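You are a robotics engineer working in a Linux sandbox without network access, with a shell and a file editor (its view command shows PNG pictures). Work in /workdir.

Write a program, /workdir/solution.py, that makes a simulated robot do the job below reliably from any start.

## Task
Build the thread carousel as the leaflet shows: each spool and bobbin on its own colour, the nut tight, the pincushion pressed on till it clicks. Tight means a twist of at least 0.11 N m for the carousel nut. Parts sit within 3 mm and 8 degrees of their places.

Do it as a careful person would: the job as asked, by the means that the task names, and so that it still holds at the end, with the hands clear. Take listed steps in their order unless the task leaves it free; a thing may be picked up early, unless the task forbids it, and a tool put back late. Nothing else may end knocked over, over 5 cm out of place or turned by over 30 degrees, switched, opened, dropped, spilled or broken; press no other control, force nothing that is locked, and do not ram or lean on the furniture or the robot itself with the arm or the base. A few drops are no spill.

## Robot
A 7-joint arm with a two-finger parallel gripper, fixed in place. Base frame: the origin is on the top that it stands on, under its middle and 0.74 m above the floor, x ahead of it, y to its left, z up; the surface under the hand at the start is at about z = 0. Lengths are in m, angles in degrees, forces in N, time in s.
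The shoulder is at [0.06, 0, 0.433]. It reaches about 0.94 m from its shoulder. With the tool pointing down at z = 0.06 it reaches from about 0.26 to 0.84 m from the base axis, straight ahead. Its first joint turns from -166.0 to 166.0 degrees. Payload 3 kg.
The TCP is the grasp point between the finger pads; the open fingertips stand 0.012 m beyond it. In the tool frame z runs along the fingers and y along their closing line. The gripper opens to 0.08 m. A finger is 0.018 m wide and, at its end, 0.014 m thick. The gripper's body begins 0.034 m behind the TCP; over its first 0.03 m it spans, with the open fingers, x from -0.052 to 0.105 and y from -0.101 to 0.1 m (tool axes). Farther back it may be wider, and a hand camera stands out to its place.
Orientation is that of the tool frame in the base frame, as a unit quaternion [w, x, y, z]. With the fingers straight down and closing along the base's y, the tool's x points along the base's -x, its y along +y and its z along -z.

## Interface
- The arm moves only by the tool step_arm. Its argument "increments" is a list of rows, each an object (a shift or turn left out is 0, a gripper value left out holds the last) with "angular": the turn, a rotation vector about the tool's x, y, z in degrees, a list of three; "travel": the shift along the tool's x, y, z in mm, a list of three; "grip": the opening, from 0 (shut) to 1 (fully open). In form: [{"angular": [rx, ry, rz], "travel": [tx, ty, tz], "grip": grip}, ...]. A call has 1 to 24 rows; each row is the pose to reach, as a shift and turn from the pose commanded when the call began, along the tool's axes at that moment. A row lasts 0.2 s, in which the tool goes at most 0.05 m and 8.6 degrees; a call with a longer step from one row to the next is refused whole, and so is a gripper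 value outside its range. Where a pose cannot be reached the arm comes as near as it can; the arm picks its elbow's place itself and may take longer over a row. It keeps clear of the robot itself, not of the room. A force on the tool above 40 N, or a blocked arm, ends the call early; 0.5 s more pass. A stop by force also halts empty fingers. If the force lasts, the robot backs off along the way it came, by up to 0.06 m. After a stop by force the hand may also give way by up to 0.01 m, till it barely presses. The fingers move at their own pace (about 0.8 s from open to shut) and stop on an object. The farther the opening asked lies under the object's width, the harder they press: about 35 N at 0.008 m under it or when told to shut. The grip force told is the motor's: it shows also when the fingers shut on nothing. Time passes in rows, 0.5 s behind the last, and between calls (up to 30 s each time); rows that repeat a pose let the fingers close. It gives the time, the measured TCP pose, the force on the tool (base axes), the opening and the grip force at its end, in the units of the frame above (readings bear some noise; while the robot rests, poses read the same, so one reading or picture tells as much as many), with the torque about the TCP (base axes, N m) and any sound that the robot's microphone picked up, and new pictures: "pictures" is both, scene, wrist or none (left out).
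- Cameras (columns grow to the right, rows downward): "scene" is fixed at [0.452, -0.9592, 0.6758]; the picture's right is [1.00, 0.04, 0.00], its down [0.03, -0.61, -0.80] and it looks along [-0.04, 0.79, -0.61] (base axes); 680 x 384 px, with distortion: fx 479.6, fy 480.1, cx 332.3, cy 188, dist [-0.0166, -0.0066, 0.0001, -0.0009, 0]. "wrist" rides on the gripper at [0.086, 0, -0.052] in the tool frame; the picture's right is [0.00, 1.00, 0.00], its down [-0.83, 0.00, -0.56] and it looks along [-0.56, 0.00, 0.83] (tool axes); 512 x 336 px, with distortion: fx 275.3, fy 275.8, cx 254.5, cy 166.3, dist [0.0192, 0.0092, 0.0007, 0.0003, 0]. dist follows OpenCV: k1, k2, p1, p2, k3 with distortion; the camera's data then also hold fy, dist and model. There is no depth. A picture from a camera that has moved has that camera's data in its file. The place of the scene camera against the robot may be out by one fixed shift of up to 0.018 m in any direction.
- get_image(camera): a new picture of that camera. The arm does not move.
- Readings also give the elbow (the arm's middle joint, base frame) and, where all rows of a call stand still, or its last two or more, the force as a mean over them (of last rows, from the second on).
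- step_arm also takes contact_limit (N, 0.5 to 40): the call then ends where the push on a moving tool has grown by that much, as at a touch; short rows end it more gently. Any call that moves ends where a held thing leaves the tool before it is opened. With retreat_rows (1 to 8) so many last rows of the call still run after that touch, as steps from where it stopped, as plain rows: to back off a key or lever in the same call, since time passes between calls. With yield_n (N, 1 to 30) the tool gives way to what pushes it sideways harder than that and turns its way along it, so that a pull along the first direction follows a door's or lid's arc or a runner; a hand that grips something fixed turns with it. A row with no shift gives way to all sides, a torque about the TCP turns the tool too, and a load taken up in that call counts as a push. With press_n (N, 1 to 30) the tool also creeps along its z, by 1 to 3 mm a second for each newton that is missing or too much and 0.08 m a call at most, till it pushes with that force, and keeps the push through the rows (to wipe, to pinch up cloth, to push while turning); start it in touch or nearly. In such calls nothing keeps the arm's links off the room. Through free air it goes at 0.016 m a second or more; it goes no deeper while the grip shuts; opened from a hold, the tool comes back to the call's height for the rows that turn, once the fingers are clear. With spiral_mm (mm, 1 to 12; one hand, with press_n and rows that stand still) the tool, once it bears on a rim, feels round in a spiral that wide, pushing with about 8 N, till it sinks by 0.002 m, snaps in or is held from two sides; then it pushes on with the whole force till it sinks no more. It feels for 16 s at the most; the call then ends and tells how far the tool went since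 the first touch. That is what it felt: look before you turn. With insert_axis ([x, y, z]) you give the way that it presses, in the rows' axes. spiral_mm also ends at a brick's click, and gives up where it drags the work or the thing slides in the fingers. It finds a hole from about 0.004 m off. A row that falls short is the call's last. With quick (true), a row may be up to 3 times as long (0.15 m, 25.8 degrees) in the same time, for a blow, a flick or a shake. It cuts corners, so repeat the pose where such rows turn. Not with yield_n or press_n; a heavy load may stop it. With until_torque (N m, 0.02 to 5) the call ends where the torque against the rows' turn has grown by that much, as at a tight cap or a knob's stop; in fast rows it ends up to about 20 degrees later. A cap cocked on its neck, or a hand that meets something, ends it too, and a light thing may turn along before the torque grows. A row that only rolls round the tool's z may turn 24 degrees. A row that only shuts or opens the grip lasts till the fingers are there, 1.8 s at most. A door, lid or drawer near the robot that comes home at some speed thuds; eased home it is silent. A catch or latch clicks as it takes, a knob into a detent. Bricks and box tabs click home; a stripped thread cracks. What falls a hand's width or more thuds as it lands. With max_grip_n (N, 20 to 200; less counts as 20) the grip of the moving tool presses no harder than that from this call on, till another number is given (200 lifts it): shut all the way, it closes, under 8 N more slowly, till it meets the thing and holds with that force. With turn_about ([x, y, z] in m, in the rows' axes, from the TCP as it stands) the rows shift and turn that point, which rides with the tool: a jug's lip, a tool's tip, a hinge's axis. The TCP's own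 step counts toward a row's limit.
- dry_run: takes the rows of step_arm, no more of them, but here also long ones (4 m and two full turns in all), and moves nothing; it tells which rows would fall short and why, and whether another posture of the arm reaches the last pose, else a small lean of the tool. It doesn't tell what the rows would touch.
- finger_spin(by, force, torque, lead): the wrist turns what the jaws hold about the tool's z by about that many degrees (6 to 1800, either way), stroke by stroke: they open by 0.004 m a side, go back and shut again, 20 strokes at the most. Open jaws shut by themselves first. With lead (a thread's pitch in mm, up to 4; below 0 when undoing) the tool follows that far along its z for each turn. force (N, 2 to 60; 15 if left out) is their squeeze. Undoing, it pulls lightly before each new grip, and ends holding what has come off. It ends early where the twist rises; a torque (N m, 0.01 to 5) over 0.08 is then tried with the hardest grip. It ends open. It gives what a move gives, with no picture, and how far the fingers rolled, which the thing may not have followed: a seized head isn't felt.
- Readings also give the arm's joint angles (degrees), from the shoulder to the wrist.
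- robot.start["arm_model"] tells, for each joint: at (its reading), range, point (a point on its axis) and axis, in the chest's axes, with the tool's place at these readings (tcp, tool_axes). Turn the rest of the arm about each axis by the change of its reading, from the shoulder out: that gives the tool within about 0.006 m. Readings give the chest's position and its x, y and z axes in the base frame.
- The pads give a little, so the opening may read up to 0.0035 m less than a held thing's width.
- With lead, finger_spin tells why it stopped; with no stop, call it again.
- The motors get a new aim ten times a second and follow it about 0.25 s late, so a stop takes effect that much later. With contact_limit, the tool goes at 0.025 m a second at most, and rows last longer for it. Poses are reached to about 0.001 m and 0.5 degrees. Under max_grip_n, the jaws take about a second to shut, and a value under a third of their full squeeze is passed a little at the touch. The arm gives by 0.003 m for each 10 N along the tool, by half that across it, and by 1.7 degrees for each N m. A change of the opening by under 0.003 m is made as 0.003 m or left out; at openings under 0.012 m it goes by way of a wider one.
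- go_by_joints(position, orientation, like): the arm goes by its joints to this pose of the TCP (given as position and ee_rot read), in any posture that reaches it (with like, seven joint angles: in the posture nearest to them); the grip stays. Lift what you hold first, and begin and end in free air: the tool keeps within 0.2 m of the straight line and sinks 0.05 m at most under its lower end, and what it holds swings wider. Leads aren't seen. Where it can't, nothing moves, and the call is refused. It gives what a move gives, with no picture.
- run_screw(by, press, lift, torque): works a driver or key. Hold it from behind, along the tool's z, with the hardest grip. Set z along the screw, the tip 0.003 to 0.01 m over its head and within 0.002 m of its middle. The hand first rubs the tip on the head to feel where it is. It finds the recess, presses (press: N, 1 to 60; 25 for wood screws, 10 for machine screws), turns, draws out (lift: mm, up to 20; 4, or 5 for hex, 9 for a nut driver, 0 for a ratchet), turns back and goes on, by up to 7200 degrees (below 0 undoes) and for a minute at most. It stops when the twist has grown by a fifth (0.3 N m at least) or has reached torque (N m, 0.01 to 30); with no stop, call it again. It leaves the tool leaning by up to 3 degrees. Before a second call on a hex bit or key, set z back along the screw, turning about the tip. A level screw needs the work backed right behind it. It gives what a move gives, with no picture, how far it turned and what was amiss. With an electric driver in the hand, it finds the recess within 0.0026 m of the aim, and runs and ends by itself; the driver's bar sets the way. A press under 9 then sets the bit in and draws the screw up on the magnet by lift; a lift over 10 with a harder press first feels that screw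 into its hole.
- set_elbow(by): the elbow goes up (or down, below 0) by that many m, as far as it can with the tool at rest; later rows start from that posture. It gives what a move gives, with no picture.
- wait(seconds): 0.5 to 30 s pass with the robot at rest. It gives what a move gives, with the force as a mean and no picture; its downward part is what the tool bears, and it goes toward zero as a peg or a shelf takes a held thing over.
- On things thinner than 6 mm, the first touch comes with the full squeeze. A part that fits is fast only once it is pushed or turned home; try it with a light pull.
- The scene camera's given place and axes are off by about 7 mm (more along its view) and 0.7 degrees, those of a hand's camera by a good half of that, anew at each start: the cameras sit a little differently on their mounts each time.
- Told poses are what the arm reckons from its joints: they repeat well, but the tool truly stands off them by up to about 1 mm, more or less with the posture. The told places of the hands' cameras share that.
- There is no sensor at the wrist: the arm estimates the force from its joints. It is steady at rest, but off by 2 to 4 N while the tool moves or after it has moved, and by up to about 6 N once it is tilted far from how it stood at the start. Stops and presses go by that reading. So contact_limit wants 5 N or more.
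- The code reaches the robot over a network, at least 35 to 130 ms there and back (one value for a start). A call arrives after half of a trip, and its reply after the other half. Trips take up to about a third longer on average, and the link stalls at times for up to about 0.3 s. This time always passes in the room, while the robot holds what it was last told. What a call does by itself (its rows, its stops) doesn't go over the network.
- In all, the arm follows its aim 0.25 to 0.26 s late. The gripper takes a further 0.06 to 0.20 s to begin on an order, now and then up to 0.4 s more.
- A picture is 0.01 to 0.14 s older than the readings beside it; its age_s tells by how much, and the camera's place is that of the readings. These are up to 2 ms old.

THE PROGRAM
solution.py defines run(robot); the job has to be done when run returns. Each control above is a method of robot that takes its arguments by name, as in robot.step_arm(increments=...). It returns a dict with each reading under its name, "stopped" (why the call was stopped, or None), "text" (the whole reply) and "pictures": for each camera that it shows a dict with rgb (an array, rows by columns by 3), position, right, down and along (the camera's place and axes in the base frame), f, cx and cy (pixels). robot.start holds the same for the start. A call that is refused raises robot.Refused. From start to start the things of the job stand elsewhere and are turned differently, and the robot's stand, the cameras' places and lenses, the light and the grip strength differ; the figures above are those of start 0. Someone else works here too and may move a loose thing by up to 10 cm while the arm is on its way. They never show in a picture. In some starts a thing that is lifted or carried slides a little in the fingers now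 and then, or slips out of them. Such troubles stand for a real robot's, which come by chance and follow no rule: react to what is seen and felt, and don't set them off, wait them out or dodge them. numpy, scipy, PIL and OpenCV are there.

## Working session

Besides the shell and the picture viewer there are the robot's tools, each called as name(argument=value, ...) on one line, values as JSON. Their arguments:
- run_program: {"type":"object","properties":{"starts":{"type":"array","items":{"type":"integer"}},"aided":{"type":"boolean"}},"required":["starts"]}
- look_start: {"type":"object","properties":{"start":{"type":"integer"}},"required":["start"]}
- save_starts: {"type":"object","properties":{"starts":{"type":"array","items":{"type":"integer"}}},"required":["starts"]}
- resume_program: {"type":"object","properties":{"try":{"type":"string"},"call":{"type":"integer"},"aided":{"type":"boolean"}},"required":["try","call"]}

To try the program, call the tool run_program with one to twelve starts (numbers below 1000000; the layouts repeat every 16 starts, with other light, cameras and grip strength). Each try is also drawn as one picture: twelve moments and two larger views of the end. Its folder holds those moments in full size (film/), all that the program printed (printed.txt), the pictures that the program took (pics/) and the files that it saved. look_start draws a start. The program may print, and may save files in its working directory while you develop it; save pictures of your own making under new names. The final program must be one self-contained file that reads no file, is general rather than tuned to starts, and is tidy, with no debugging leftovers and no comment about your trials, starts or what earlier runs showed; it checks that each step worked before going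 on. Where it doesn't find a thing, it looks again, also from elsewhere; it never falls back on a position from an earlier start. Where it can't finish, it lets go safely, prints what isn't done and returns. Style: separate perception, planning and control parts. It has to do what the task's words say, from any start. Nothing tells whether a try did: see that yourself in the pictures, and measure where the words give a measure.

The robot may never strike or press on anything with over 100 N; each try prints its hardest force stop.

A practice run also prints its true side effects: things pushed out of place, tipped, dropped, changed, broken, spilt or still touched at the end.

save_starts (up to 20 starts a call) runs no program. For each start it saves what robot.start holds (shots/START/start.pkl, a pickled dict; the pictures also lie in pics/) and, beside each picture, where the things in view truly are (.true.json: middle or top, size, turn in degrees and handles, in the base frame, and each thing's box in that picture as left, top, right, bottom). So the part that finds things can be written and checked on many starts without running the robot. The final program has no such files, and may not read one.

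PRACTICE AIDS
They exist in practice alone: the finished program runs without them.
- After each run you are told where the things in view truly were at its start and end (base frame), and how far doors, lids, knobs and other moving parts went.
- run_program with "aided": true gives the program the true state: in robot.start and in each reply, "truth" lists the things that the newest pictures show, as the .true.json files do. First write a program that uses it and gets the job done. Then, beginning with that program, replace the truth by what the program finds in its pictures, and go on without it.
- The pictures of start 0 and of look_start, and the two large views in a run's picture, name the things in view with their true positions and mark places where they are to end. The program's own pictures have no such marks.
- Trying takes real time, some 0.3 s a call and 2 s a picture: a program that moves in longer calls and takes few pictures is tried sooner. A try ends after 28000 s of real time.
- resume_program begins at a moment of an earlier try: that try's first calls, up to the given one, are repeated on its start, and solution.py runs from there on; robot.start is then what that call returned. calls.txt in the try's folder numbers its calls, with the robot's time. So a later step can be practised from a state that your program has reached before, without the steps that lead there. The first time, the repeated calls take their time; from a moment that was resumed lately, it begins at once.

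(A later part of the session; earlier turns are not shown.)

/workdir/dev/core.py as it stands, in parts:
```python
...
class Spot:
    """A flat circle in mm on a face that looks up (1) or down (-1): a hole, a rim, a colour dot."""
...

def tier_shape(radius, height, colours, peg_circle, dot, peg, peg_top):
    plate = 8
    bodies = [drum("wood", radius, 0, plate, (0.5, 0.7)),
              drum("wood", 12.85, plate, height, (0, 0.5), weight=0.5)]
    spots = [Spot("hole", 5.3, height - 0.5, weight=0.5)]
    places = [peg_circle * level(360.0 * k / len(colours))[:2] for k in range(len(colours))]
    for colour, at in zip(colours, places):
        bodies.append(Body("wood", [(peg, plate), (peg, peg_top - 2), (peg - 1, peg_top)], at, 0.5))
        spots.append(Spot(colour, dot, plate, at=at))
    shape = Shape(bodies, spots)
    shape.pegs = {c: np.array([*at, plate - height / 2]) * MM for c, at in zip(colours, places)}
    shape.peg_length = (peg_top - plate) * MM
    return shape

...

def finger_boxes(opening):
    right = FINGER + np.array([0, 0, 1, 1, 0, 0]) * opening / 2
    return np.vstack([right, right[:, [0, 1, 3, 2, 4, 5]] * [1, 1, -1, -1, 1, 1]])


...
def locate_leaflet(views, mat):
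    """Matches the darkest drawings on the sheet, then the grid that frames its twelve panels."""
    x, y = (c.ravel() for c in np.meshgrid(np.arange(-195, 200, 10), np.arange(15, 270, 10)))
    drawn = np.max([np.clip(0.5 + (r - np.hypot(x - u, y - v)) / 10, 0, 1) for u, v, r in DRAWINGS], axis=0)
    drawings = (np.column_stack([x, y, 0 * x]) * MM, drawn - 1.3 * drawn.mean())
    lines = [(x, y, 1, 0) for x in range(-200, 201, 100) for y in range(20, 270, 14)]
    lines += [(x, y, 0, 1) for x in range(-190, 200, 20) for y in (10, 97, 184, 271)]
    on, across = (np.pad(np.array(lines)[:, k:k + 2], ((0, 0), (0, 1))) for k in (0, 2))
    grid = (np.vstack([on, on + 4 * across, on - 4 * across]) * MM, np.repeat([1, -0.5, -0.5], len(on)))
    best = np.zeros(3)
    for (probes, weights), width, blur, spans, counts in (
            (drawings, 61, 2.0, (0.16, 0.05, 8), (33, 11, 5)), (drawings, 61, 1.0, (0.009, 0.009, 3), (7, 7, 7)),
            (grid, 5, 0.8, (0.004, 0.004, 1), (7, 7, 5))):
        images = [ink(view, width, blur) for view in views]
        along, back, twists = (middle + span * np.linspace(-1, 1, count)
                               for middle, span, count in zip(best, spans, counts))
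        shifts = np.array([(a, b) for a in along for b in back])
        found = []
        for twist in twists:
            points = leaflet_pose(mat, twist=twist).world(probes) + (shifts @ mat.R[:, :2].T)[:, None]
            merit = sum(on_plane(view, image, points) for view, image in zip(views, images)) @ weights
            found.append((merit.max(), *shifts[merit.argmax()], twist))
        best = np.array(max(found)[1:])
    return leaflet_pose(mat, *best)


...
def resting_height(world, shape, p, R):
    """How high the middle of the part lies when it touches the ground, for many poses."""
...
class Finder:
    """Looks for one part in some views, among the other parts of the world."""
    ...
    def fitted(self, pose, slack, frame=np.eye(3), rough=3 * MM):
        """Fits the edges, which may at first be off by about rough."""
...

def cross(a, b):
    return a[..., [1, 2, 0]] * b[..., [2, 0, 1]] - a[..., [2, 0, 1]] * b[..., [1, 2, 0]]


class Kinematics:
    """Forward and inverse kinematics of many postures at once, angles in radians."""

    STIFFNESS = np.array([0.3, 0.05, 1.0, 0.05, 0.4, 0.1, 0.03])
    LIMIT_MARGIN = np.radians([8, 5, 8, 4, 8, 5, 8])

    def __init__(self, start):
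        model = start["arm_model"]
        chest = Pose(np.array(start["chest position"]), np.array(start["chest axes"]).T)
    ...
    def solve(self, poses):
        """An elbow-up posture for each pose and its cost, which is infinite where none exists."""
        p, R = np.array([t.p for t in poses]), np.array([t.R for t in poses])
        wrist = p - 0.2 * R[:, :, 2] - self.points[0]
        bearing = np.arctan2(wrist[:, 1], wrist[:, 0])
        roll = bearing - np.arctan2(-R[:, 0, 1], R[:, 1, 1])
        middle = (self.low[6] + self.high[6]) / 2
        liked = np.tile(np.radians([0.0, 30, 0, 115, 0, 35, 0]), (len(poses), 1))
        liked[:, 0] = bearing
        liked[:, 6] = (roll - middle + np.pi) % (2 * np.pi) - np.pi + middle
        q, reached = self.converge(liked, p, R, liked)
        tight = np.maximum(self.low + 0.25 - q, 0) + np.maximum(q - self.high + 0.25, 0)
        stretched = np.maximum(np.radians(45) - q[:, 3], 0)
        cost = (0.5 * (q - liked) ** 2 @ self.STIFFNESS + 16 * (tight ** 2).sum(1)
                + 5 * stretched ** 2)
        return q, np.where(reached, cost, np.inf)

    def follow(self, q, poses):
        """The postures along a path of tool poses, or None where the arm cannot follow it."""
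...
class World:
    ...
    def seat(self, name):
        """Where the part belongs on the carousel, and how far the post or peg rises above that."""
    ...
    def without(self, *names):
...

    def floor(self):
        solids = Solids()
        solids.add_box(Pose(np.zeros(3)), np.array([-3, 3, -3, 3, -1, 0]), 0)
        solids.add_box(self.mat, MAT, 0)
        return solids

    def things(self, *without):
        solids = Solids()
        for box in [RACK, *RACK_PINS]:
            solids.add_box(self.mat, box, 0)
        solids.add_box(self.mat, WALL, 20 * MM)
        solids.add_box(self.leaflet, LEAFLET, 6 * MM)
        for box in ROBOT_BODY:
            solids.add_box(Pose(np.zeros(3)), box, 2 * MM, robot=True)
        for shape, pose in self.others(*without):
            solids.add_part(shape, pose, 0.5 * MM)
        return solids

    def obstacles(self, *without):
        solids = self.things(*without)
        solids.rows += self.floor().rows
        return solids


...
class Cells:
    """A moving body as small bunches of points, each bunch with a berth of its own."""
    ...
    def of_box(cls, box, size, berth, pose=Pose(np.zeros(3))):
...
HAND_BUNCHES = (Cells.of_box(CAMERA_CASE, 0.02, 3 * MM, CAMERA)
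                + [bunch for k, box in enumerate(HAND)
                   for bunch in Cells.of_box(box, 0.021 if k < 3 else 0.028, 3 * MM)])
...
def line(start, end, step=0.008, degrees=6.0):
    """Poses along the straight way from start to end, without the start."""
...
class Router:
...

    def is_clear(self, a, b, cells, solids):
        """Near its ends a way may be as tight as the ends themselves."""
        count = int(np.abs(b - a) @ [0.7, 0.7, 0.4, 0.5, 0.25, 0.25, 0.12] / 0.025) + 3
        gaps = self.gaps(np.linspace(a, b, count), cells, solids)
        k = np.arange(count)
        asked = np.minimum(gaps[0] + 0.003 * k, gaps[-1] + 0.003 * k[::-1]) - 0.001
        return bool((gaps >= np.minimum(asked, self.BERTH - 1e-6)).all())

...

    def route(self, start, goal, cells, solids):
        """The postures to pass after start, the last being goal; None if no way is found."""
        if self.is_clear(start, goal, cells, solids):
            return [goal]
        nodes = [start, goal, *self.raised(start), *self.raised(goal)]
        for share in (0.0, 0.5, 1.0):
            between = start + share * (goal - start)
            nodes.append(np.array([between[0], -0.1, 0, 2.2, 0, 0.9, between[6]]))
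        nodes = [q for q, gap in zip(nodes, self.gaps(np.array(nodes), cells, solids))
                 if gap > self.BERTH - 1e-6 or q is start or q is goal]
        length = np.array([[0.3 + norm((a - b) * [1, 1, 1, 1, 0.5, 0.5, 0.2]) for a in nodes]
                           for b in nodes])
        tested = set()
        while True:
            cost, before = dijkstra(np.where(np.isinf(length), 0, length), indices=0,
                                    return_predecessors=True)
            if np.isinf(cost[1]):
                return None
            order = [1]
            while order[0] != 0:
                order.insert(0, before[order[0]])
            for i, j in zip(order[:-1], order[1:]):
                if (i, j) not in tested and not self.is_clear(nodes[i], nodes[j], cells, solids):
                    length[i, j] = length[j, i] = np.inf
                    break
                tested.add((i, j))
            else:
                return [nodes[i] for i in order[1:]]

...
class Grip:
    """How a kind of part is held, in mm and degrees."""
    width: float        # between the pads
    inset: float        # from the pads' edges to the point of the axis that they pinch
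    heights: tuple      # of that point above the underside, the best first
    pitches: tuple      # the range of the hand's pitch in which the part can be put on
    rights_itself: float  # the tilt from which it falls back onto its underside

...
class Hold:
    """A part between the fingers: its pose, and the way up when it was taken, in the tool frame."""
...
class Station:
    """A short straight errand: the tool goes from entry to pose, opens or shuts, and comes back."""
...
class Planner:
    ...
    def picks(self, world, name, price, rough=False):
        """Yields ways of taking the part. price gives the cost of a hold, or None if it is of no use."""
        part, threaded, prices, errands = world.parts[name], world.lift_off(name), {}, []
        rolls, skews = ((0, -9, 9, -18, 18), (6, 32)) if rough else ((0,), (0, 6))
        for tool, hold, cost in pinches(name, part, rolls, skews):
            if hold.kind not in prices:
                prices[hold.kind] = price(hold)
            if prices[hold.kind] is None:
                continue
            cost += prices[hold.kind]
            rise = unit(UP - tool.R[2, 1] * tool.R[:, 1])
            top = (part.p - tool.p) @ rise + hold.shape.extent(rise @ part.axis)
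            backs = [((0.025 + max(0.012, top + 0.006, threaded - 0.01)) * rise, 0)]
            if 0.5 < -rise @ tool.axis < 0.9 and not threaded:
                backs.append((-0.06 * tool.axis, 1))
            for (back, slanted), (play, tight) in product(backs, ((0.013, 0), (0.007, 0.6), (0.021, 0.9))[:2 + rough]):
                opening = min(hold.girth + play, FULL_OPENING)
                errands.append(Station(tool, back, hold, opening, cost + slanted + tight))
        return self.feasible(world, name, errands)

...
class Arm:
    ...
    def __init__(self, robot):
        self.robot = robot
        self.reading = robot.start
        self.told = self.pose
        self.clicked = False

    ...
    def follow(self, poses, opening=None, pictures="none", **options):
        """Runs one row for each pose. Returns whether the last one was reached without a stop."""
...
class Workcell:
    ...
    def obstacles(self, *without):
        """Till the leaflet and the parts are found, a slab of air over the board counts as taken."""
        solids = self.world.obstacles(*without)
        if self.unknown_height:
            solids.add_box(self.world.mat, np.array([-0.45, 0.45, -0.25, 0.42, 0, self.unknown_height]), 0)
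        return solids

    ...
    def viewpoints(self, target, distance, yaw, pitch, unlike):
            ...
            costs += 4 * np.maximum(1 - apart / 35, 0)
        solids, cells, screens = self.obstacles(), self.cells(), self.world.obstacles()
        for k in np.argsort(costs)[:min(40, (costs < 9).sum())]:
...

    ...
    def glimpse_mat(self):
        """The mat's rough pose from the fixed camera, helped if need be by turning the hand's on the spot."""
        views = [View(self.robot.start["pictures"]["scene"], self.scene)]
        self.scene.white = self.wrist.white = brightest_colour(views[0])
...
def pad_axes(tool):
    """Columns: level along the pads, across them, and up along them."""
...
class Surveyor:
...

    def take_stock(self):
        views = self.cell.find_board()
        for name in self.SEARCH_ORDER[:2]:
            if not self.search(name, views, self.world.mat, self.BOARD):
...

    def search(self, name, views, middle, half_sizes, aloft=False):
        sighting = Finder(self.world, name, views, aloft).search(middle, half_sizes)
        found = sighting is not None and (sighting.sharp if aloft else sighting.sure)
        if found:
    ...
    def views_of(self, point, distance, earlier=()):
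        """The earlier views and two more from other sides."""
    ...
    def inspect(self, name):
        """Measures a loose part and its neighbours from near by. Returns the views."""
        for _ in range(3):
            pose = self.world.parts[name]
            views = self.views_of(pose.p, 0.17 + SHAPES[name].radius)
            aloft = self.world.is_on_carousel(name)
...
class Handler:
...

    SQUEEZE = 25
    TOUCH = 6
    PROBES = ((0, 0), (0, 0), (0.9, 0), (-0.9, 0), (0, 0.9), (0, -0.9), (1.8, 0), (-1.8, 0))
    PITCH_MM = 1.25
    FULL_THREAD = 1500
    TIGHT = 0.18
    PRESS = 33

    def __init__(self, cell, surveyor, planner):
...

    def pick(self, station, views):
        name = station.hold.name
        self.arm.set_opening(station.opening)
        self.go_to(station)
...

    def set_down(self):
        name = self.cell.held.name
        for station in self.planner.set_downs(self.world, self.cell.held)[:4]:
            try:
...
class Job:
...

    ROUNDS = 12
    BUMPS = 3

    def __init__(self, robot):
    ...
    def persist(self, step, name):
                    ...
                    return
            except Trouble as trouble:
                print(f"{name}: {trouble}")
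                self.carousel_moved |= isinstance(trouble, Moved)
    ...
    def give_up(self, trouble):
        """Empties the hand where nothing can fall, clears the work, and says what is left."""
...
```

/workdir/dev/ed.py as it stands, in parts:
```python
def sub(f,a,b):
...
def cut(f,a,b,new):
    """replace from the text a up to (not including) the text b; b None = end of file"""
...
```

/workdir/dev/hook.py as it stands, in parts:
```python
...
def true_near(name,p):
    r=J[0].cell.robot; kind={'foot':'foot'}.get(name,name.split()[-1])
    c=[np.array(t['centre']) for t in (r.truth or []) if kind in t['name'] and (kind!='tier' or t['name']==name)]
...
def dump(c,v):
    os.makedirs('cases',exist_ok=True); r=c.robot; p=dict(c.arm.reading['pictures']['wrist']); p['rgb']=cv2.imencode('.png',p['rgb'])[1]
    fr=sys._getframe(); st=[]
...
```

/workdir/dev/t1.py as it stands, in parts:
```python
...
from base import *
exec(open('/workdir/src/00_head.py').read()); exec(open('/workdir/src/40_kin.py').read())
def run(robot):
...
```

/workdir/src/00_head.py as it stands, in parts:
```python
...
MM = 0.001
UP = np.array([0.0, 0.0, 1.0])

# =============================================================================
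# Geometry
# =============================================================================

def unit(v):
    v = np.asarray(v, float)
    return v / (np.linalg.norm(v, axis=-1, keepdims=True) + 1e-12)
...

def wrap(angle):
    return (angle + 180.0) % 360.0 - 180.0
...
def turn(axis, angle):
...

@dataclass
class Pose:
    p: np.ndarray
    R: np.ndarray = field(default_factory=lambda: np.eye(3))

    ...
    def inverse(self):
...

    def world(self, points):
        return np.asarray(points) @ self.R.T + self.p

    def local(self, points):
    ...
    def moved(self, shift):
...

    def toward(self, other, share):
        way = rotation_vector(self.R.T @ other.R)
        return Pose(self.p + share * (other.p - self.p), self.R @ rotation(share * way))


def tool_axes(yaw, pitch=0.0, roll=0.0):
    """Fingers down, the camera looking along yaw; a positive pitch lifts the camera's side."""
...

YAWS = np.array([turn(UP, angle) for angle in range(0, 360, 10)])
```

```bash
cd /workdir; cp -r src src_1320; awk 'length>110{print FILENAME":"FNR": "length}' src/*.py | wc -l; awk 'length>100{n++}END{print n}' src/*.py; awk 'length>110{print FILENAME":"FNR": "$0}' src/*.py; cat dev/ed.py; python3 -c "import pyflakes" ; python3 -c "import pycodestyle"
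```

```text
17
131
src/10_shapes.py:126:              [Spot("hole", 5.4, 7.8), Spot("hole", 5.4, 0.2, -1), Spot("rim", 14.5, 8), Spot("rim", 14.5, 0, -1)],
src/30_board.py:76:             (drawings, 61, 2.0, (0.16, 0.05, 8), (33, 11, 5)), (drawings, 61, 1.0, (0.009, 0.009, 3), (7, 7, 7)),
src/40_kin.py:98:         balls += [(wrist - back * along + offset * side, 0.05) for back in (0.07, 0.14) for offset in (-0.06, 0.06)]
src/45_world.py:216:     return HAND_BUNCHES + [bunch for box in finger_boxes(opening) for bunch in Cells.of_box(box, 0.0145, 1 * MM)]
src/50_grasp.py:155:             found += [replace(errands[k], posture=postures[k], cost=costs[k] + 2 * (1 - room[k] / self.ROOMY) ** 2)
src/50_grasp.py:192:             for (back, slanted), (play, tight) in product(backs, ((0.013, 0), (0.007, 0.6), (0.021, 0.9))[:2 + rough]):
src/50_grasp.py:211:         errands = [Station(tool.moved(drop * seat.axis), (rise + self.HOVER - drop) * seat.axis, hold, opening,
src/50_grasp.py:213:                    for drop in (least, least + 0.002, least + 0.005) if drop <= drops[-1] + 1e-6 for tool in tools]
src/50_grasp.py:232:         """The hand's pitches for setting the part down, as (cost, pitch, height of the TCP), the best first."""
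src/50_grasp.py:245:             costs = np.where(np.abs(tilts - 90) < 14, 6 + np.abs(tilts - 90) / 14 + np.abs(pitches) / 30, costs)
src/50_grasp.py:287:             errands += [Station(Pose(top - R @ lowest, R), 0.03 * UP, None, 0.0, (abs(pitch) + abs(roll)) / 30)
src/50_grasp.py:298:             heights = resting_height(others, shape, np.array([t.p for t in way]), np.array([t.R for t in way]))
src/75_survey.py:30:         missing = [name for name in self.SEARCH_ORDER if not self.search(name, views, self.world.mat, self.BOARD)]
src/75_survey.py:114:         pose = finder.fitted(view.tool @ hold.pose, (0.4, 0.3, 0.6, 0.3, 0.5, 0.3), pad_axes(view.tool), 1.5 * MM)
src/75_survey.py:173:         finder = Finder(self.world.without(*self.world.built), "large tier", self.views_of(pose.p, 0.3), aloft=True)
src/80_handle.py:110:             arrived = self.arm.follow(path, contact_limit=self.TOUCH + 4 * (self.cell.held.name == "pincushion"))
src/80_handle.py:208:             self.arm.follow(line(station.entry, station.pose, 0.003) + [station.pose], contact_limit=self.TOUCH)
def sub(f,a,b):
    f='/workdir/src/'+f; s=open(f).read(); assert s.count(a)==1,(f,s.count(a),a); open(f,'w').write(s.replace(a,b))
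def cut(f,a,b,new):
    """replace from the text a up to (not including) the text b; b None = end of file"""
    f='/workdir/src/'+f; s=open(f).read(); assert s.count(a)==1,(f,s.count(a),a); i=s.index(a); j=len(s) if b is None else s.index(b,i+1); open(f,'w').write(s[:i]+new+s[j:])
  File "<string>", line 1, in <module>
    import pyflakes
ModuleNotFoundError: No module named 'pyflakes'
Traceback (most recent call last):
  File "<string>", line 1, in <module>
    import pycodestyle
ModuleNotFoundError: No module named 'pycodestyle'
```

```bash
cd /workdir/dev; cat > tidy1.py <<'E'
from ed import *
# ---- geometry
cut('40_kin.py','def cross(a, b):','class Kinematics','')
sub('00_head.py','def wrap(angle):','''def cross(a, b):
    return a[..., [1, 2, 0]] * b[..., [2, 0, 1]] - a[..., [2, 0, 1]] * b[..., [1, 2, 0]]


def wrap(angle):''')
sub('00_head.py','''@dataclass
class Pose:
''','''@dataclass
class Pose:
    """A frame: its origin p and its axes, the columns of R."""
''')
sub('00_head.py','''    def world(self, points):
''','''    def world(self, points):
        """Takes points out of this frame; local takes them into it."""
''')
sub('00_head.py','''    def toward(self, other, share):
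''','''    def toward(self, other, share):
        """The pose that lies this share of the way to the other."""
''')
sub('00_head.py','''

YAWS = np.array([turn(UP, angle) for angle in range(0, 360, 10)])
''','')
sub('50_grasp.py','''@dataclass
class Grip:''','''YAWS = np.array([turn(UP, angle) for angle in range(0, 360, 10)])


@dataclass
class Grip:''')
sub('50_grasp.py','''    width: float        # between the pads
    inset: float        # from the pads' edges to the point of the axis that they pinch
    heights: tuple      # of that point above the underside, the best first
    pitches: tuple      # the range of the hand's pitch in which the part can be put on
    rights_itself''','''    width: float          # between the pads
    inset: float          # from the pads' edges to the point of the axis that they pinch
    heights: tuple        # of that point above the underside, the best first
    pitches: tuple        # the range of the hand's pitch in which the part can be put on
    rights_itself''')
# ---- shapes
sub('10_shapes.py','''             [Spot("hole", 5.4, 7.8), Spot("hole", 5.4, 0.2, -1), Spot("rim", 14.5, 8), Spot("rim", 14.5, 0, -1)],
             reversible=True)''','''             [Spot("hole", 5.4, 7.8), Spot("hole", 5.4, 0.2, -1),
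              Spot("rim", 14.5, 8), Spot("rim", 14.5, 0, -1)], reversible=True)''')
sub('10_shapes.py','''def tier_shape(radius, height, colours, peg_circle, dot, peg, peg_top):
''','''def tier_shape(radius, height, colours, peg_circle, dot, peg, peg_top):
    """A plate with a hub, and a peg on a colour dot for each of the colours."""
''')
sub('10_shapes.py','''def finger_boxes(opening):
''','''def finger_boxes(opening):
    """Both fingers in the tool frame."""
''')
# ---- board
sub('30_board.py','''    best = np.zeros(3)
    for (probes, weights), width, blur, spans, counts in (
            (drawings, 61, 2.0, (0.16, 0.05, 8), (33, 11, 5)), (drawings, 61, 1.0, (0.009, 0.009, 3), (7, 7, 7)),
            (grid, 5, 0.8, (0.004, 0.004, 1), (7, 7, 5))):
''','''    stages = ((drawings, 61, 2.0, (0.16, 0.05, 8), (33, 11, 5)),
              (drawings, 61, 1.0, (0.009, 0.009, 3), (7, 7, 7)),
              (grid, 5, 0.8, (0.004, 0.004, 1), (7, 7, 5)))
    best = np.zeros(3)
    for (probes, weights), width, blur, spans, counts in stages:
''')
# ---- kinematics
sub('40_kin.py','''        balls += [(wrist - back * along + offset * side, 0.05) for back in (0.07, 0.14) for offset in (-0.06, 0.06)]
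''','''        balls += [(wrist - back * along + offset * side, 0.05)
                  for back in (0.07, 0.14) for offset in (-0.06, 0.06)]
''')
# ---- world
sub('45_world.py','''    return HAND_BUNCHES + [bunch for box in finger_boxes(opening) for bunch in Cells.of_box(box, 0.0145, 1 * MM)]
''','''    return HAND_BUNCHES + [bunch for box in finger_boxes(opening)
                           for bunch in Cells.of_box(box, 0.0145, 1 * MM)]
''')
sub('45_world.py','''    def floor(self):
''','''    def floor(self):
        """The table and the mat, which the fingers may come very close to."""
''')
sub('45_world.py','''    def things(self, *without):
''','''    def things(self, *without):
        """All that stands on the floor, but for the named parts."""
''')
sub('45_world.py','''    def is_clear(self, a, b, cells, solids):
''','''    def is_clear(self, a, b, cells, solids, berth):
''')
sub('45_world.py','np.minimum(asked, self.BERTH - 1e-6)','np.minimum(asked, berth - 1e-6)')
sub('45_world.py','''    def route(self, start, goal, cells, solids):
        """The postures to pass after start, the last being goal; None if no way is found."""
        if self.is_clear(start, goal, cells, solids):
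''','''    def route(self, start, goal, cells, solids):
        """The postures to pass after start, the last being goal; None if no way is found."""
        return (self.search(start, goal, cells, solids, self.BERTH)
                or self.search(start, goal, cells, solids, self.BERTH / 2))

    def search(self, start, goal, cells, solids, berth):
        """The shortest route with this berth by way of raised postures, testing only the legs it needs."""
        if self.is_clear(start, goal, cells, solids, berth):
''')
sub('45_world.py','if gap > self.BERTH - 1e-6 or q is start','if gap > berth - 1e-6 or q is start')
sub('45_world.py','self.is_clear(nodes[i], nodes[j], cells, solids)','self.is_clear(nodes[i], nodes[j], cells, solids, berth)')
# ---- grasps
sub('50_grasp.py','''            found += [replace(errands[k], posture=postures[k], cost=costs[k] + 2 * (1 - room[k] / self.ROOMY) ** 2)
                      for k in live]
''','''            costs[live] += 2 * (1 - room[live] / self.ROOMY) ** 2
            found += [replace(errands[k], posture=postures[k], cost=costs[k]) for k in live]
''')
sub('50_grasp.py','''        rolls, skews = ((0, -9, 9, -18, 18), (6, 32)) if rough else ((0,), (0, 6))
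''','''        rolls, skews = ((0, -9, 9, -18, 18), (6, 32)) if rough else ((0,), (0, 6))
        plays = [(0.013, 0), (0.007, 0.6)] + [(0.021, 0.9)] * rough
''')
sub('50_grasp.py','product(backs, ((0.013, 0), (0.007, 0.6), (0.021, 0.9))[:2 + rough])','product(backs, plays)')
sub('50_grasp.py','''        errands = [Station(tool.moved(drop * seat.axis), (rise + self.HOVER - drop) * seat.axis, hold, opening,
                           250 * (drop - least))
                   for drop in (least, least + 0.002, least + 0.005) if drop <= drops[-1] + 1e-6 for tool in tools]
''','''        drops = [drop for drop in (least, least + 0.002, least + 0.005) if drop <= drops[-1] + 1e-6]
        errands = [Station(tool.moved(drop * seat.axis), (rise + self.HOVER - drop) * seat.axis,
                           hold, opening, 250 * (drop - least)) for drop, tool in product(drops, tools)]
''')
sub('50_grasp.py','''"""The hand's pitches for setting the part down, as (cost, pitch, height of the TCP), the best first."""''',
 '''"""Ways of leaning the hand to set the part down, as (cost, pitch, TCP height), the best first."""''')
sub('50_grasp.py','''            costs = np.where(np.abs(tilts - 90) < 14, 6 + np.abs(tilts - 90) / 14 + np.abs(pitches) / 30, costs)
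''','''            off_level = np.abs(tilts - 90) / 14
            costs = np.where(off_level < 1, 6 + off_level + np.abs(pitches) / 30, costs)
''')
sub('50_grasp.py','''            errands += [Station(Pose(top - R @ lowest, R), 0.03 * UP, None, 0.0, (abs(pitch) + abs(roll)) / 30)
                        for R in YAWS @ leaning_tool]
''','''            cost = (abs(pitch) + abs(roll)) / 30
            errands += [Station(Pose(top - R @ lowest, R), 0.03 * UP, None, 0.0, cost)
                        for R in YAWS @ leaning_tool]
''')
sub('50_grasp.py','''            heights = resting_height(others, shape, np.array([t.p for t in way]), np.array([t.R for t in way]))
''','''            heights = resting_height(others, shape, *as_arrays(way))
''')
sub('45_world.py','p, R = np.array([t.p for t in poses]), np.array([t.R for t in poses])','p, R = as_arrays(poses)')
sub('40_kin.py','p, R = np.array([t.p for t in poses]), np.array([t.R for t in poses])','p, R = as_arrays(poses)')
sub('00_head.py','def tool_axes(','''def as_arrays(poses):
    return np.array([pose.p for pose in poses]), np.array([pose.R for pose in poses])


def tool_axes(''')
# ---- cell
sub('70_cell.py','''    def obstacles(self, *without):''','''    def obstacles(self):''')
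sub('70_cell.py','self.world.obstacles(*without)','self.world.obstacles()')
sub('70_cell.py','''        self.robot = robot
        self.arm''','''        self.start = robot.start
        self.arm''')
sub('70_cell.py','self.robot.start["pictures"]','self.start["pictures"]')
# ---- survey
s=open('/workdir/src/75_survey.py').read()
open('/workdir/src/75_survey.py','w').write('''
# =============================================================================
# Keeping track of the parts
# =============================================================================

'''+s.lstrip('\n'))
sub('75_survey.py','''        missing = [name for name in self.SEARCH_ORDER if not self.search(name, views, self.world.mat, self.BOARD)]
''','''        missing = [name for name in self.SEARCH_ORDER
                   if not self.search(name, views, self.world.mat, self.BOARD)]
''')
sub('75_survey.py','''    def take_stock(self):
''','''    def take_stock(self):
        """Finds the board, calibrates the hand's camera and finds every part."""
''')
sub('75_survey.py','''    def search(self, name, views, middle, half_sizes, aloft=False):
''','''    def search(self, name, views, middle, half_sizes, aloft=False):
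        """Looks for the part in a rectangle and records its pose. Returns whether it was found."""
''')
sub('75_survey.py','''        pose = finder.fitted(view.tool @ hold.pose, (0.4, 0.3, 0.6, 0.3, 0.5, 0.3), pad_axes(view.tool), 1.5 * MM)
        return Hold(hold.name, view.tool.inverse() @ pose, pad_axes(view.tool)[:, 2] @ view.tool.R)
''','''        axes = pad_axes(view.tool)
        pose = finder.fitted(view.tool @ hold.pose, (0.4, 0.3, 0.6, 0.3, 0.5, 0.3), axes, 1.5 * MM)
        return Hold(hold.name, view.tool.inverse() @ pose, axes[:, 2] @ view.tool.R)
''')
sub('75_survey.py','''        finder = Finder(self.world.without(*self.world.built), "large tier", self.views_of(pose.p, 0.3), aloft=True)
''','''        views = self.views_of(pose.p, 0.3)
        finder = Finder(self.world.without(*self.world.built), "large tier", views, aloft=True)
''')
# ---- handling
sub('80_handle.py','''        for _ in range(3):
            arrived = self.arm.follow(path, contact_limit=self.TOUCH + 4 * (self.cell.held.name == "pincushion"))
''','''        touch = self.TOUCH + 4 if self.cell.held.name == "pincushion" else self.TOUCH
        for _ in range(3):
            arrived = self.arm.follow(path, contact_limit=touch)
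''')
sub('80_handle.py','''            self.arm.follow(line(station.entry, station.pose, 0.003) + [station.pose], contact_limit=self.TOUCH)
''','''            descent = line(station.entry, station.pose, 0.003) + [station.pose]
            self.arm.follow(descent, contact_limit=self.TOUCH)
''')
sub('80_handle.py','''    SQUEEZE = 25
    TOUCH = 6
    PROBES = ((0, 0), (0, 0), (0.9, 0), (-0.9, 0), (0, 0.9), (0, -0.9), (1.8, 0), (-1.8, 0))
    PITCH_MM = 1.25
    FULL_THREAD = 1500
    TIGHT = 0.18
    PRESS = 33
''','''    SQUEEZE = 25        # N between the fingers
    TOUCH = 6           # N that count as a contact
    PRESS = 33          # N, at the most, for the pincushion's click
    TIGHT = 0.18        # N m on the nut
    PITCH_MM = 1.25     # of the nut's thread
    FULL_THREAD = 1500  # degrees that the nut runs, at the least, before it seats
    # Offsets in mm from the axis, at which a part is tried on its post or peg.
    PROBES = ((0, 0), (0, 0), (0.9, 0), (-0.9, 0), (0, 0.9), (0, -0.9), (1.8, 0), (-1.8, 0))
''')
sub('80_handle.py','''    def pick(self, station, views):
''','''    def pick(self, station, views):
        """Takes a part, after a last look from just above it, and checks that it is held."""
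''')
sub('80_handle.py','''    def set_down(self):
''','''    def set_down(self):
        """Lowers the held part onto a free spot of the mat and lets go."""
''')
sub('90_job.py','''    ROUNDS = 12
    BUMPS = 3
''','''    ROUNDS = 12  # attempts at one step
    BUMPS = 3    # unforeseen contacts before the job is given up
''')
E
python3 tidy1.py; sed -i 's/cell\.robot/cell.arm.robot/g; s/r=c\.robot;/r=c.arm.robot;/' hook.py; cd ..; ./build.sh; awk 'length>110{print FILENAME":"FNR": "$0}' src/*.py; grep -n "cell\.robot\|c\.robot" dev/*.py | grep -v core.py | head; python3 -c "import sys; sys.path.insert(0,'dev'); import core"; wc dev/core.py
```

```text
  2588  14920 125288 dev/core.py
```

```bash
cd /workdir/dev; cat > t.py <<'E'
from ed import *
sub('90_job.py','''    except Trouble as trouble:
        job.give_up(trouble)''','''    except Exception as fault:  # Whatever has gone wrong, the hand is left empty and clear.
        job.give_up(fault)''')
E
python3 t.py; cd ..; ./build.sh; cp dev/core.py solution.py; tail -25 solution.py; nproc
```

```text
                self.move_aside(name, views)
                return False
            self.handler.pick(pick, views)
            self.handler.install()
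            if name not in FASTENED and not self.surveyor.on_seat(name):
                raise Trouble(f"the {name} is not on its seat")
        self.world.built.append(name)
        return True

    def give_up(self, trouble):
        """Empties the hand where nothing can fall, clears the work, and says what is left."""
        print(f"Stopped: {trouble}.")
        with suppress(Trouble):
            if self.cell.held:
                self.handler.set_down()
            self.cell.park()
        print("Not done:", ", ".join(name for name in ORDER if name not in self.world.built))


def run(robot):
    job = Job(robot)
    try:
        job.run()
    except Exception as fault:  # Whatever has gone wrong, the hand is left empty and clear.
        job.give_up(fault)
2
```

run_program(starts=[4009,4008,4006,4001,4003,4005])

```text
start 4009: the program ran to its end; ended at 1257 s after 559 calls; force stops 0; side effects: none; picture: runs/043_start4009/film.png
truly, at the start (base frame, m): carousel foot middle [0.482, 0.11, 0.085], turned 2.0 degrees; bearing ring middle [0.535, -0.017, 0.012], turned -23.0 degrees; bearing ring middle [0.349, 0.1, 0.012], turned 62.0 degrees; large tier middle [0.65, 0.181, 0.039], turned 2.0 degrees; cotton spool middle [0.575, 0.037, 0.029], turned 84.0 degrees; cotton spool middle [0.255, 0.1, 0.029], turned 77.0 degrees; cotton spool middle [0.193, 0.008, 0.029], turned -175.0 degrees; cotton spool middle [0.266, -0.064, 0.014], turned 175.0 degrees; cotton spool middle [0.283, 0.244, 0.029], turned -75.0 degrees; cotton spool middle [0.211, 0.232, 0.029], turned 53.0 degrees; small tier middle [0.374, 0.211, 0.026], turned 2.0 degrees; machine bobbin middle [0.834, 0.24, 0.011], turned 102.0 degrees; machine bobbin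 middle [0.488, -0.032, 0.006], turned 96.0 degrees; machine bobbin middle [0.724, 0.059, 0.014], turned -154.0 degrees; machine bobbin middle [0.614, -0.032, 0.01], turned -176.0 degrees; button dish middle [0.483, 0.252, 0.014], turned -13.0 degrees
truly, at the end (base frame, m): carousel foot middle [0.483, 0.11, 0.085], turned 2.0 degrees; large tier middle [0.483, 0.11, 0.063], turned -23.0 degrees; cotton spool middle [0.504, 0.161, 0.061], turned -174.0 degrees; cotton spool middle [0.461, 0.059, 0.061], turned -16.0 degrees; cotton spool middle [0.429, 0.103, 0.061], turned -9.0 degrees; cotton spool middle [0.538, 0.117, 0.061], turned 97.0 degrees; cotton spool middle [0.45, 0.154, 0.061], turned 152.0 degrees; cotton spool middle [0.516, 0.066, 0.061], turned -30.0 degrees; small tier middle [0.483, 0.11, 0.12], turned -47.0 degrees; machine bobbin middle [0.459, 0.136, 0.116], turned 100.0 degrees; machine bobbin middle [0.457, 0.085, 0.116], turned 37.0 degrees; machine bobbin middle [0.51, 0.134, 0.116], turned 179.0 degrees; machine bobbin middle [0.508, 0.083, 0.116], turned 152.0 degrees; button dish middle [0.483, 0.11, 0.144], turned -116.0 degrees; carousel nut middle [0.483, 0.11, 0.166], turned 73.0 degrees; round pincushion middle [0.483, 0.11, 0.191], turned 42.0 degrees

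start 4008: the program ran to its end; ended at 1468 s after 686 calls; force stops 0; side effects: none; picture: runs/043_start4008/film.png
truly, at the start (base frame, m): carousel foot middle [0.525, 0.252, 0.085], turned -1.0 degrees; bearing ring middle [0.243, 0.185, 0.012], turned 5.0 degrees; bearing ring middle [0.516, 0.132, 0.012], turned 136.0 degrees; large tier middle [0.696, 0.315, 0.039], turned -1.0 degrees; cotton spool middle [0.585, 0.082, 0.014], turned -6.0 degrees; cotton spool middle [0.289, 0.099, 0.014], turned 179.0 degrees; cotton spool middle [0.328, 0.235, 0.029], turned -102.0 degrees; cotton spool middle [0.417, 0.226, 0.029], turned -179.0 degrees; cotton spool middle [0.328, 0.35, 0.029], turned 149.0 degrees; cotton spool middle [0.23, 0.312, 0.029], turned -74.0 degrees; small tier middle [0.422, 0.359, 0.026], turned -1.0 degrees; machine bobbin middle [0.825, 0.196, 0.014], turned 179.0 degrees; machine bobbin middle [0.652, 0.204, 0.014], turned -151.0 degrees; machine bobbin middle [0.885, 0.157, 0.006], turned 16.0 degrees; machine bobbin middle [0.702, 0.11, 0.01], turned -157.0 degrees; button dish middle [0.525, 0.401, 0.014], turned -73.0 degrees
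truly, at the end (base frame, m): large tier middle [0.526, 0.252, 0.063], turned 145.0 degrees; cotton spool middle [0.494, 0.208, 0.061], turned -135.0 degrees; cotton spool middle [0.558, 0.297, 0.061], turned -61.0 degrees; cotton spool middle [0.581, 0.247, 0.061], turned -147.0 degrees; cotton spool middle [0.471, 0.257, 0.061], turned -4.0 degrees; cotton spool middle [0.549, 0.203, 0.061], turned 63.0 degrees; cotton spool middle [0.503, 0.302, 0.061], turned 9.0 degrees; small tier middle [0.526, 0.252, 0.12], turned -94.0 degrees; machine bobbin middle [0.529, 0.288, 0.116], turned -15.0 degrees; machine bobbin middle [0.491, 0.255, 0.116], turned 114.0 degrees; machine bobbin middle [0.563, 0.25, 0.116], turned 79.0 degrees; machine bobbin middle [0.524, 0.216, 0.116], turned 71.0 degrees; button dish middle [0.526, 0.252, 0.144], turned -38.0 degrees; carousel nut middle [0.526, 0.252, 0.166], turned -142.0 degrees; round pincushion middle [0.526, 0.252, 0.191], turned -58.0 degrees; carousel project board middle [0.526, 0.272, 0.013], turned -1.0 degrees
green bobbin: the green bobbin slipped out of the fingers
second ring: the second ring slipped out of the fingers
small tier: the small tier slipped out of the fingers

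start 4006: the program ran to its end; ended at 1320 s after 636 calls; force stops 0; side effects: none; picture: runs/043_start4006/film.png
truly, at the start (base frame, m): carousel foot middle [0.46, 0.253, 0.085], turned 0.0 degrees; bearing ring middle [0.255, 0.115, 0.009], turned 72.0 degrees; bearing ring middle [0.34, 0.218, 0.012], turned 0.0 degrees; large tier middle [0.63, 0.318, 0.039], turned 0.0 degrees; cotton spool middle [0.369, 0.084, 0.014], turned -3.0 degrees; cotton spool middle [0.243, 0.247, 0.029], turned -96.0 degrees; cotton spool middle [0.276, 0.199, 0.029], turned -91.0 degrees; cotton spool middle [0.181, 0.22, 0.029], turned 29.0 degrees; cotton spool middle [0.127, 0.328, 0.029], turned -90.0 degrees; cotton spool middle [0.242, 0.346, 0.029], turned 177.0 degrees; small tier middle [0.355, 0.358, 0.026], turned 0.0 degrees; machine bobbin middle [0.734, 0.208, 0.014], turned 93.0 degrees; machine bobbin middle [0.8, 0.168, 0.014], turned 6.0 degrees; machine bobbin middle [0.482, 0.134, 0.014], turned 23.0 degrees; machine bobbin middle [0.827, 0.308, 0.01], turned 85.0 degrees; button dish middle [0.475, 0.373, 0.014], turned 0.0 degrees
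truly, at the end (base frame, m): carousel foot middle [0.46, 0.253, 0.085], turned 0.0 degrees; large tier middle [0.46, 0.253, 0.063], turned 94.0 degrees; cotton spool middle [0.405, 0.249, 0.061], turned -179.0 degrees; cotton spool middle [0.515, 0.257, 0.061], turned 157.0 degrees; cotton spool middle [0.491, 0.207, 0.061], turned 173.0 degrees; cotton spool middle [0.429, 0.299, 0.061], turned -178.0 degrees; cotton spool middle [0.437, 0.204, 0.061], turned -96.0 degrees; cotton spool middle [0.485, 0.303, 0.061], turned -149.0 degrees; small tier middle [0.46, 0.254, 0.12], turned -49.0 degrees; machine bobbin middle [0.436, 0.281, 0.116], turned -29.0 degrees; machine bobbin middle [0.432, 0.23, 0.116], turned 41.0 degrees; machine bobbin middle [0.487, 0.277, 0.116], turned 122.0 degrees; machine bobbin middle [0.483, 0.226, 0.116], turned 161.0 degrees; button dish middle [0.46, 0.254, 0.144], turned 152.0 degrees; carousel nut middle [0.46, 0.253, 0.166], turned 72.0 degrees; round pincushion middle [0.46, 0.253, 0.191], turned -92.0 degrees
red spool: the red spool slipped out of the fingers
red spool: the red spool slipped out of the fingers
green spool: the green spool slipped out of the fingers

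start 4001: the program ran to its end; ended at 1311 s after 593 calls; force stops 0; side effects: none; picture: runs/043_start4001/film.png
truly, at the start (base frame, m): carousel foot middle [0.559, 0.161, 0.085], turned 2.0 degrees; bearing ring middle [0.291, 0.155, 0.012], turned 141.0 degrees; bearing ring middle [0.354, 0.02, 0.01], turned 138.0 degrees; large tier middle [0.728, 0.23, 0.039], turned 2.0 degrees; cotton spool middle [0.385, 0.158, 0.029], turned 156.0 degrees; cotton spool middle [0.441, 0.038, 0.029], turned -167.0 degrees; cotton spool middle [0.495, 0.059, 0.029], turned -57.0 degrees; cotton spool middle [0.284, -0.013, 0.014], turned 179.0 degrees; cotton spool middle [0.261, 0.293, 0.029], turned -92.0 degrees; cotton spool middle [0.319, 0.272, 0.029], turned -162.0 degrees; small tier middle [0.452, 0.263, 0.026], turned 2.0 degrees; machine bobbin middle [0.803, 0.11, 0.018], turned 178.0 degrees; machine bobbin middle [0.635, 0.057, 0.014], turned -88.0 degrees; machine bobbin middle [0.774, 0.018, 0.01], turned 4.0 degrees; machine bobbin middle [0.734, 0.084, 0.024], turned -79.0 degrees; button dish middle [0.571, 0.281, 0.014], turned 2.0 degrees
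truly, at the end (base frame, m): large tier middle [0.56, 0.16, 0.063], turned 129.0 degrees; cotton spool middle [0.517, 0.126, 0.061], turned 25.0 degrees; cotton spool middle [0.602, 0.195, 0.061], turned -138.0 degrees; cotton spool middle [0.611, 0.141, 0.061], turned 72.0 degrees; cotton spool middle [0.509, 0.18, 0.061], turned -67.0 degrees; cotton spool middle [0.568, 0.106, 0.061], turned -174.0 degrees; cotton spool middle [0.551, 0.215, 0.061], turned -54.0 degrees; small tier middle [0.56, 0.16, 0.12], turned 54.0 degrees; machine bobbin middle [0.538, 0.131, 0.116], turned -112.0 degrees; machine bobbin middle [0.588, 0.139, 0.116], turned -92.0 degrees; machine bobbin middle [0.531, 0.181, 0.116], turned 33.0 degrees; machine bobbin middle [0.581, 0.189, 0.116], turned -26.0 degrees; button dish middle [0.56, 0.16, 0.144], turned -91.0 degrees; carousel nut middle [0.56, 0.16, 0.166], turned 153.0 degrees; round pincushion middle [0.56, 0.16, 0.191], turned 26.0 degrees; carousel project board middle [0.559, 0.181, 0.013], turned 2.0 degrees
first ring: the first ring has moved

start 4003: the program ran to its end; ended at 1214 s after 557 calls; force stops 0; side effects: none; picture: runs/043_start4003/film.png
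truly, at the start (base frame, m): carousel foot middle [0.469, -0.253, 0.085], turned -45.0 degrees; bearing ring middle [0.433, -0.371, 0.012], turned -96.0 degrees; bearing ring middle [0.231, -0.21, 0.009], turned -126.0 degrees; large tier middle [0.635, -0.327, 0.039], turned -45.0 degrees; cotton spool middle [0.397, -0.318, 0.029], turned 122.0 degrees; cotton spool middle [0.199, -0.146, 0.029], turned 155.0 degrees; cotton spool middle [0.378, -0.186, 0.029], turned -19.0 degrees; cotton spool middle [0.272, -0.06, 0.029], turned 46.0 degrees; cotton spool middle [0.387, 0.012, 0.029], turned 131.0 degrees; cotton spool middle [0.318, 0.018, 0.029], turned 76.0 degrees; small tier middle [0.438, -0.096, 0.026], turned -45.0 degrees; machine bobbin middle [0.795, -0.324, 0.01], turned 163.0 degrees; machine bobbin middle [0.749, -0.449, 0.014], turned -72.0 degrees; machine bobbin middle [0.721, -0.253, 0.01], turned 168.0 degrees; machine bobbin middle [0.758, -0.293, 0.01], turned -45.0 degrees; button dish middle [0.615, -0.173, 0.014], turned 128.0 degrees
truly, at the end (base frame, m): carousel foot middle [0.469, -0.253, 0.085], turned -45.0 degrees; large tier middle [0.469, -0.253, 0.063], turned 49.0 degrees; cotton spool middle [0.428, -0.217, 0.061], turned -109.0 degrees; cotton spool middle [0.511, -0.289, 0.061], turned 164.0 degrees; cotton spool middle [0.459, -0.306, 0.061], turned -89.0 degrees; cotton spool middle [0.479, -0.198, 0.061], turned 155.0 degrees; cotton spool middle [0.418, -0.271, 0.061], turned 151.0 degrees; cotton spool middle [0.521, -0.234, 0.061], turned 125.0 degrees; small tier middle [0.469, -0.253, 0.12], turned 99.0 degrees; machine bobbin middle [0.474, -0.288, 0.116], turned -100.0 degrees; machine bobbin middle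 [0.504, -0.247, 0.116], turned 127.0 degrees; machine bobbin middle [0.433, -0.258, 0.116], turned 165.0 degrees; machine bobbin middle [0.463, -0.217, 0.116], turned -150.0 degrees; button dish middle [0.469, -0.253, 0.144], turned 147.0 degrees; carousel nut middle [0.469, -0.253, 0.166], turned 74.0 degrees; round pincushion middle [0.469, -0.253, 0.191], turned 178.0 degrees

start 4005: the program ran to its end; ended at 1260 s after 566 calls; force stops 0; side effects: none; picture: runs/043_start4005/film.png
truly, at the start (base frame, m): carousel foot middle [0.51, 0.203, 0.085], turned 0.0 degrees; bearing ring middle [0.222, 0.075, 0.012], turned -105.0 degrees; bearing ring middle [0.558, 0.083, 0.012], turned -170.0 degrees; large tier middle [0.68, 0.268, 0.039], turned 0.0 degrees; cotton spool middle [0.327, 0.201, 0.029], turned -2.0 degrees; cotton spool middle [0.23, 0.194, 0.029], turned -123.0 degrees; cotton spool middle [0.493, 0.05, 0.014], turned 0.0 degrees; cotton spool middle [0.364, 0.039, 0.014], turned 7.0 degrees; cotton spool middle [0.289, 0.295, 0.029], turned 70.0 degrees; cotton spool middle [0.216, 0.27, 0.029], turned 63.0 degrees; small tier middle [0.405, 0.308, 0.026], turned 0.0 degrees; machine bobbin middle [0.404, 0.081, 0.014], turned -67.0 degrees; machine bobbin middle [0.881, 0.116, 0.006], turned -46.0 degrees; machine bobbin middle [0.769, 0.094, 0.019], turned -77.0 degrees; machine bobbin middle [0.651, 0.092, 0.018], turned 124.0 degrees; button dish middle [0.525, 0.323, 0.014], turned 0.0 degrees
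truly, at the end (base frame, m): carousel foot middle [0.511, 0.203, 0.085], turned 0.0 degrees; large tier middle [0.511, 0.203, 0.063], turned -7.0 degrees; cotton spool middle [0.517, 0.257, 0.061], turned 97.0 degrees; cotton spool middle [0.504, 0.148, 0.061], turned 170.0 degrees; cotton spool middle [0.46, 0.181, 0.061], turned 177.0 degrees; cotton spool middle [0.561, 0.225, 0.061], turned -72.0 degrees; cotton spool middle [0.467, 0.236, 0.061], turned 63.0 degrees; cotton spool middle [0.554, 0.17, 0.061], turned 6.0 degrees; small tier middle [0.511, 0.204, 0.12], turned 130.0 degrees; machine bobbin middle [0.534, 0.176, 0.116], turned -24.0 degrees; machine bobbin middle [0.538, 0.227, 0.116], turned 154.0 degrees; machine bobbin middle [0.483, 0.181, 0.116], turned 34.0 degrees; machine bobbin middle [0.488, 0.232, 0.116], turned -179.0 degrees; button dish middle [0.511, 0.204, 0.144], turned -18.0 degrees; carousel nut middle [0.511, 0.203, 0.166], turned 33.0 degrees; round pincushion middle [0.511, 0.203, 0.191], turned 161.0 degrees
green spool: the green spool has moved
```

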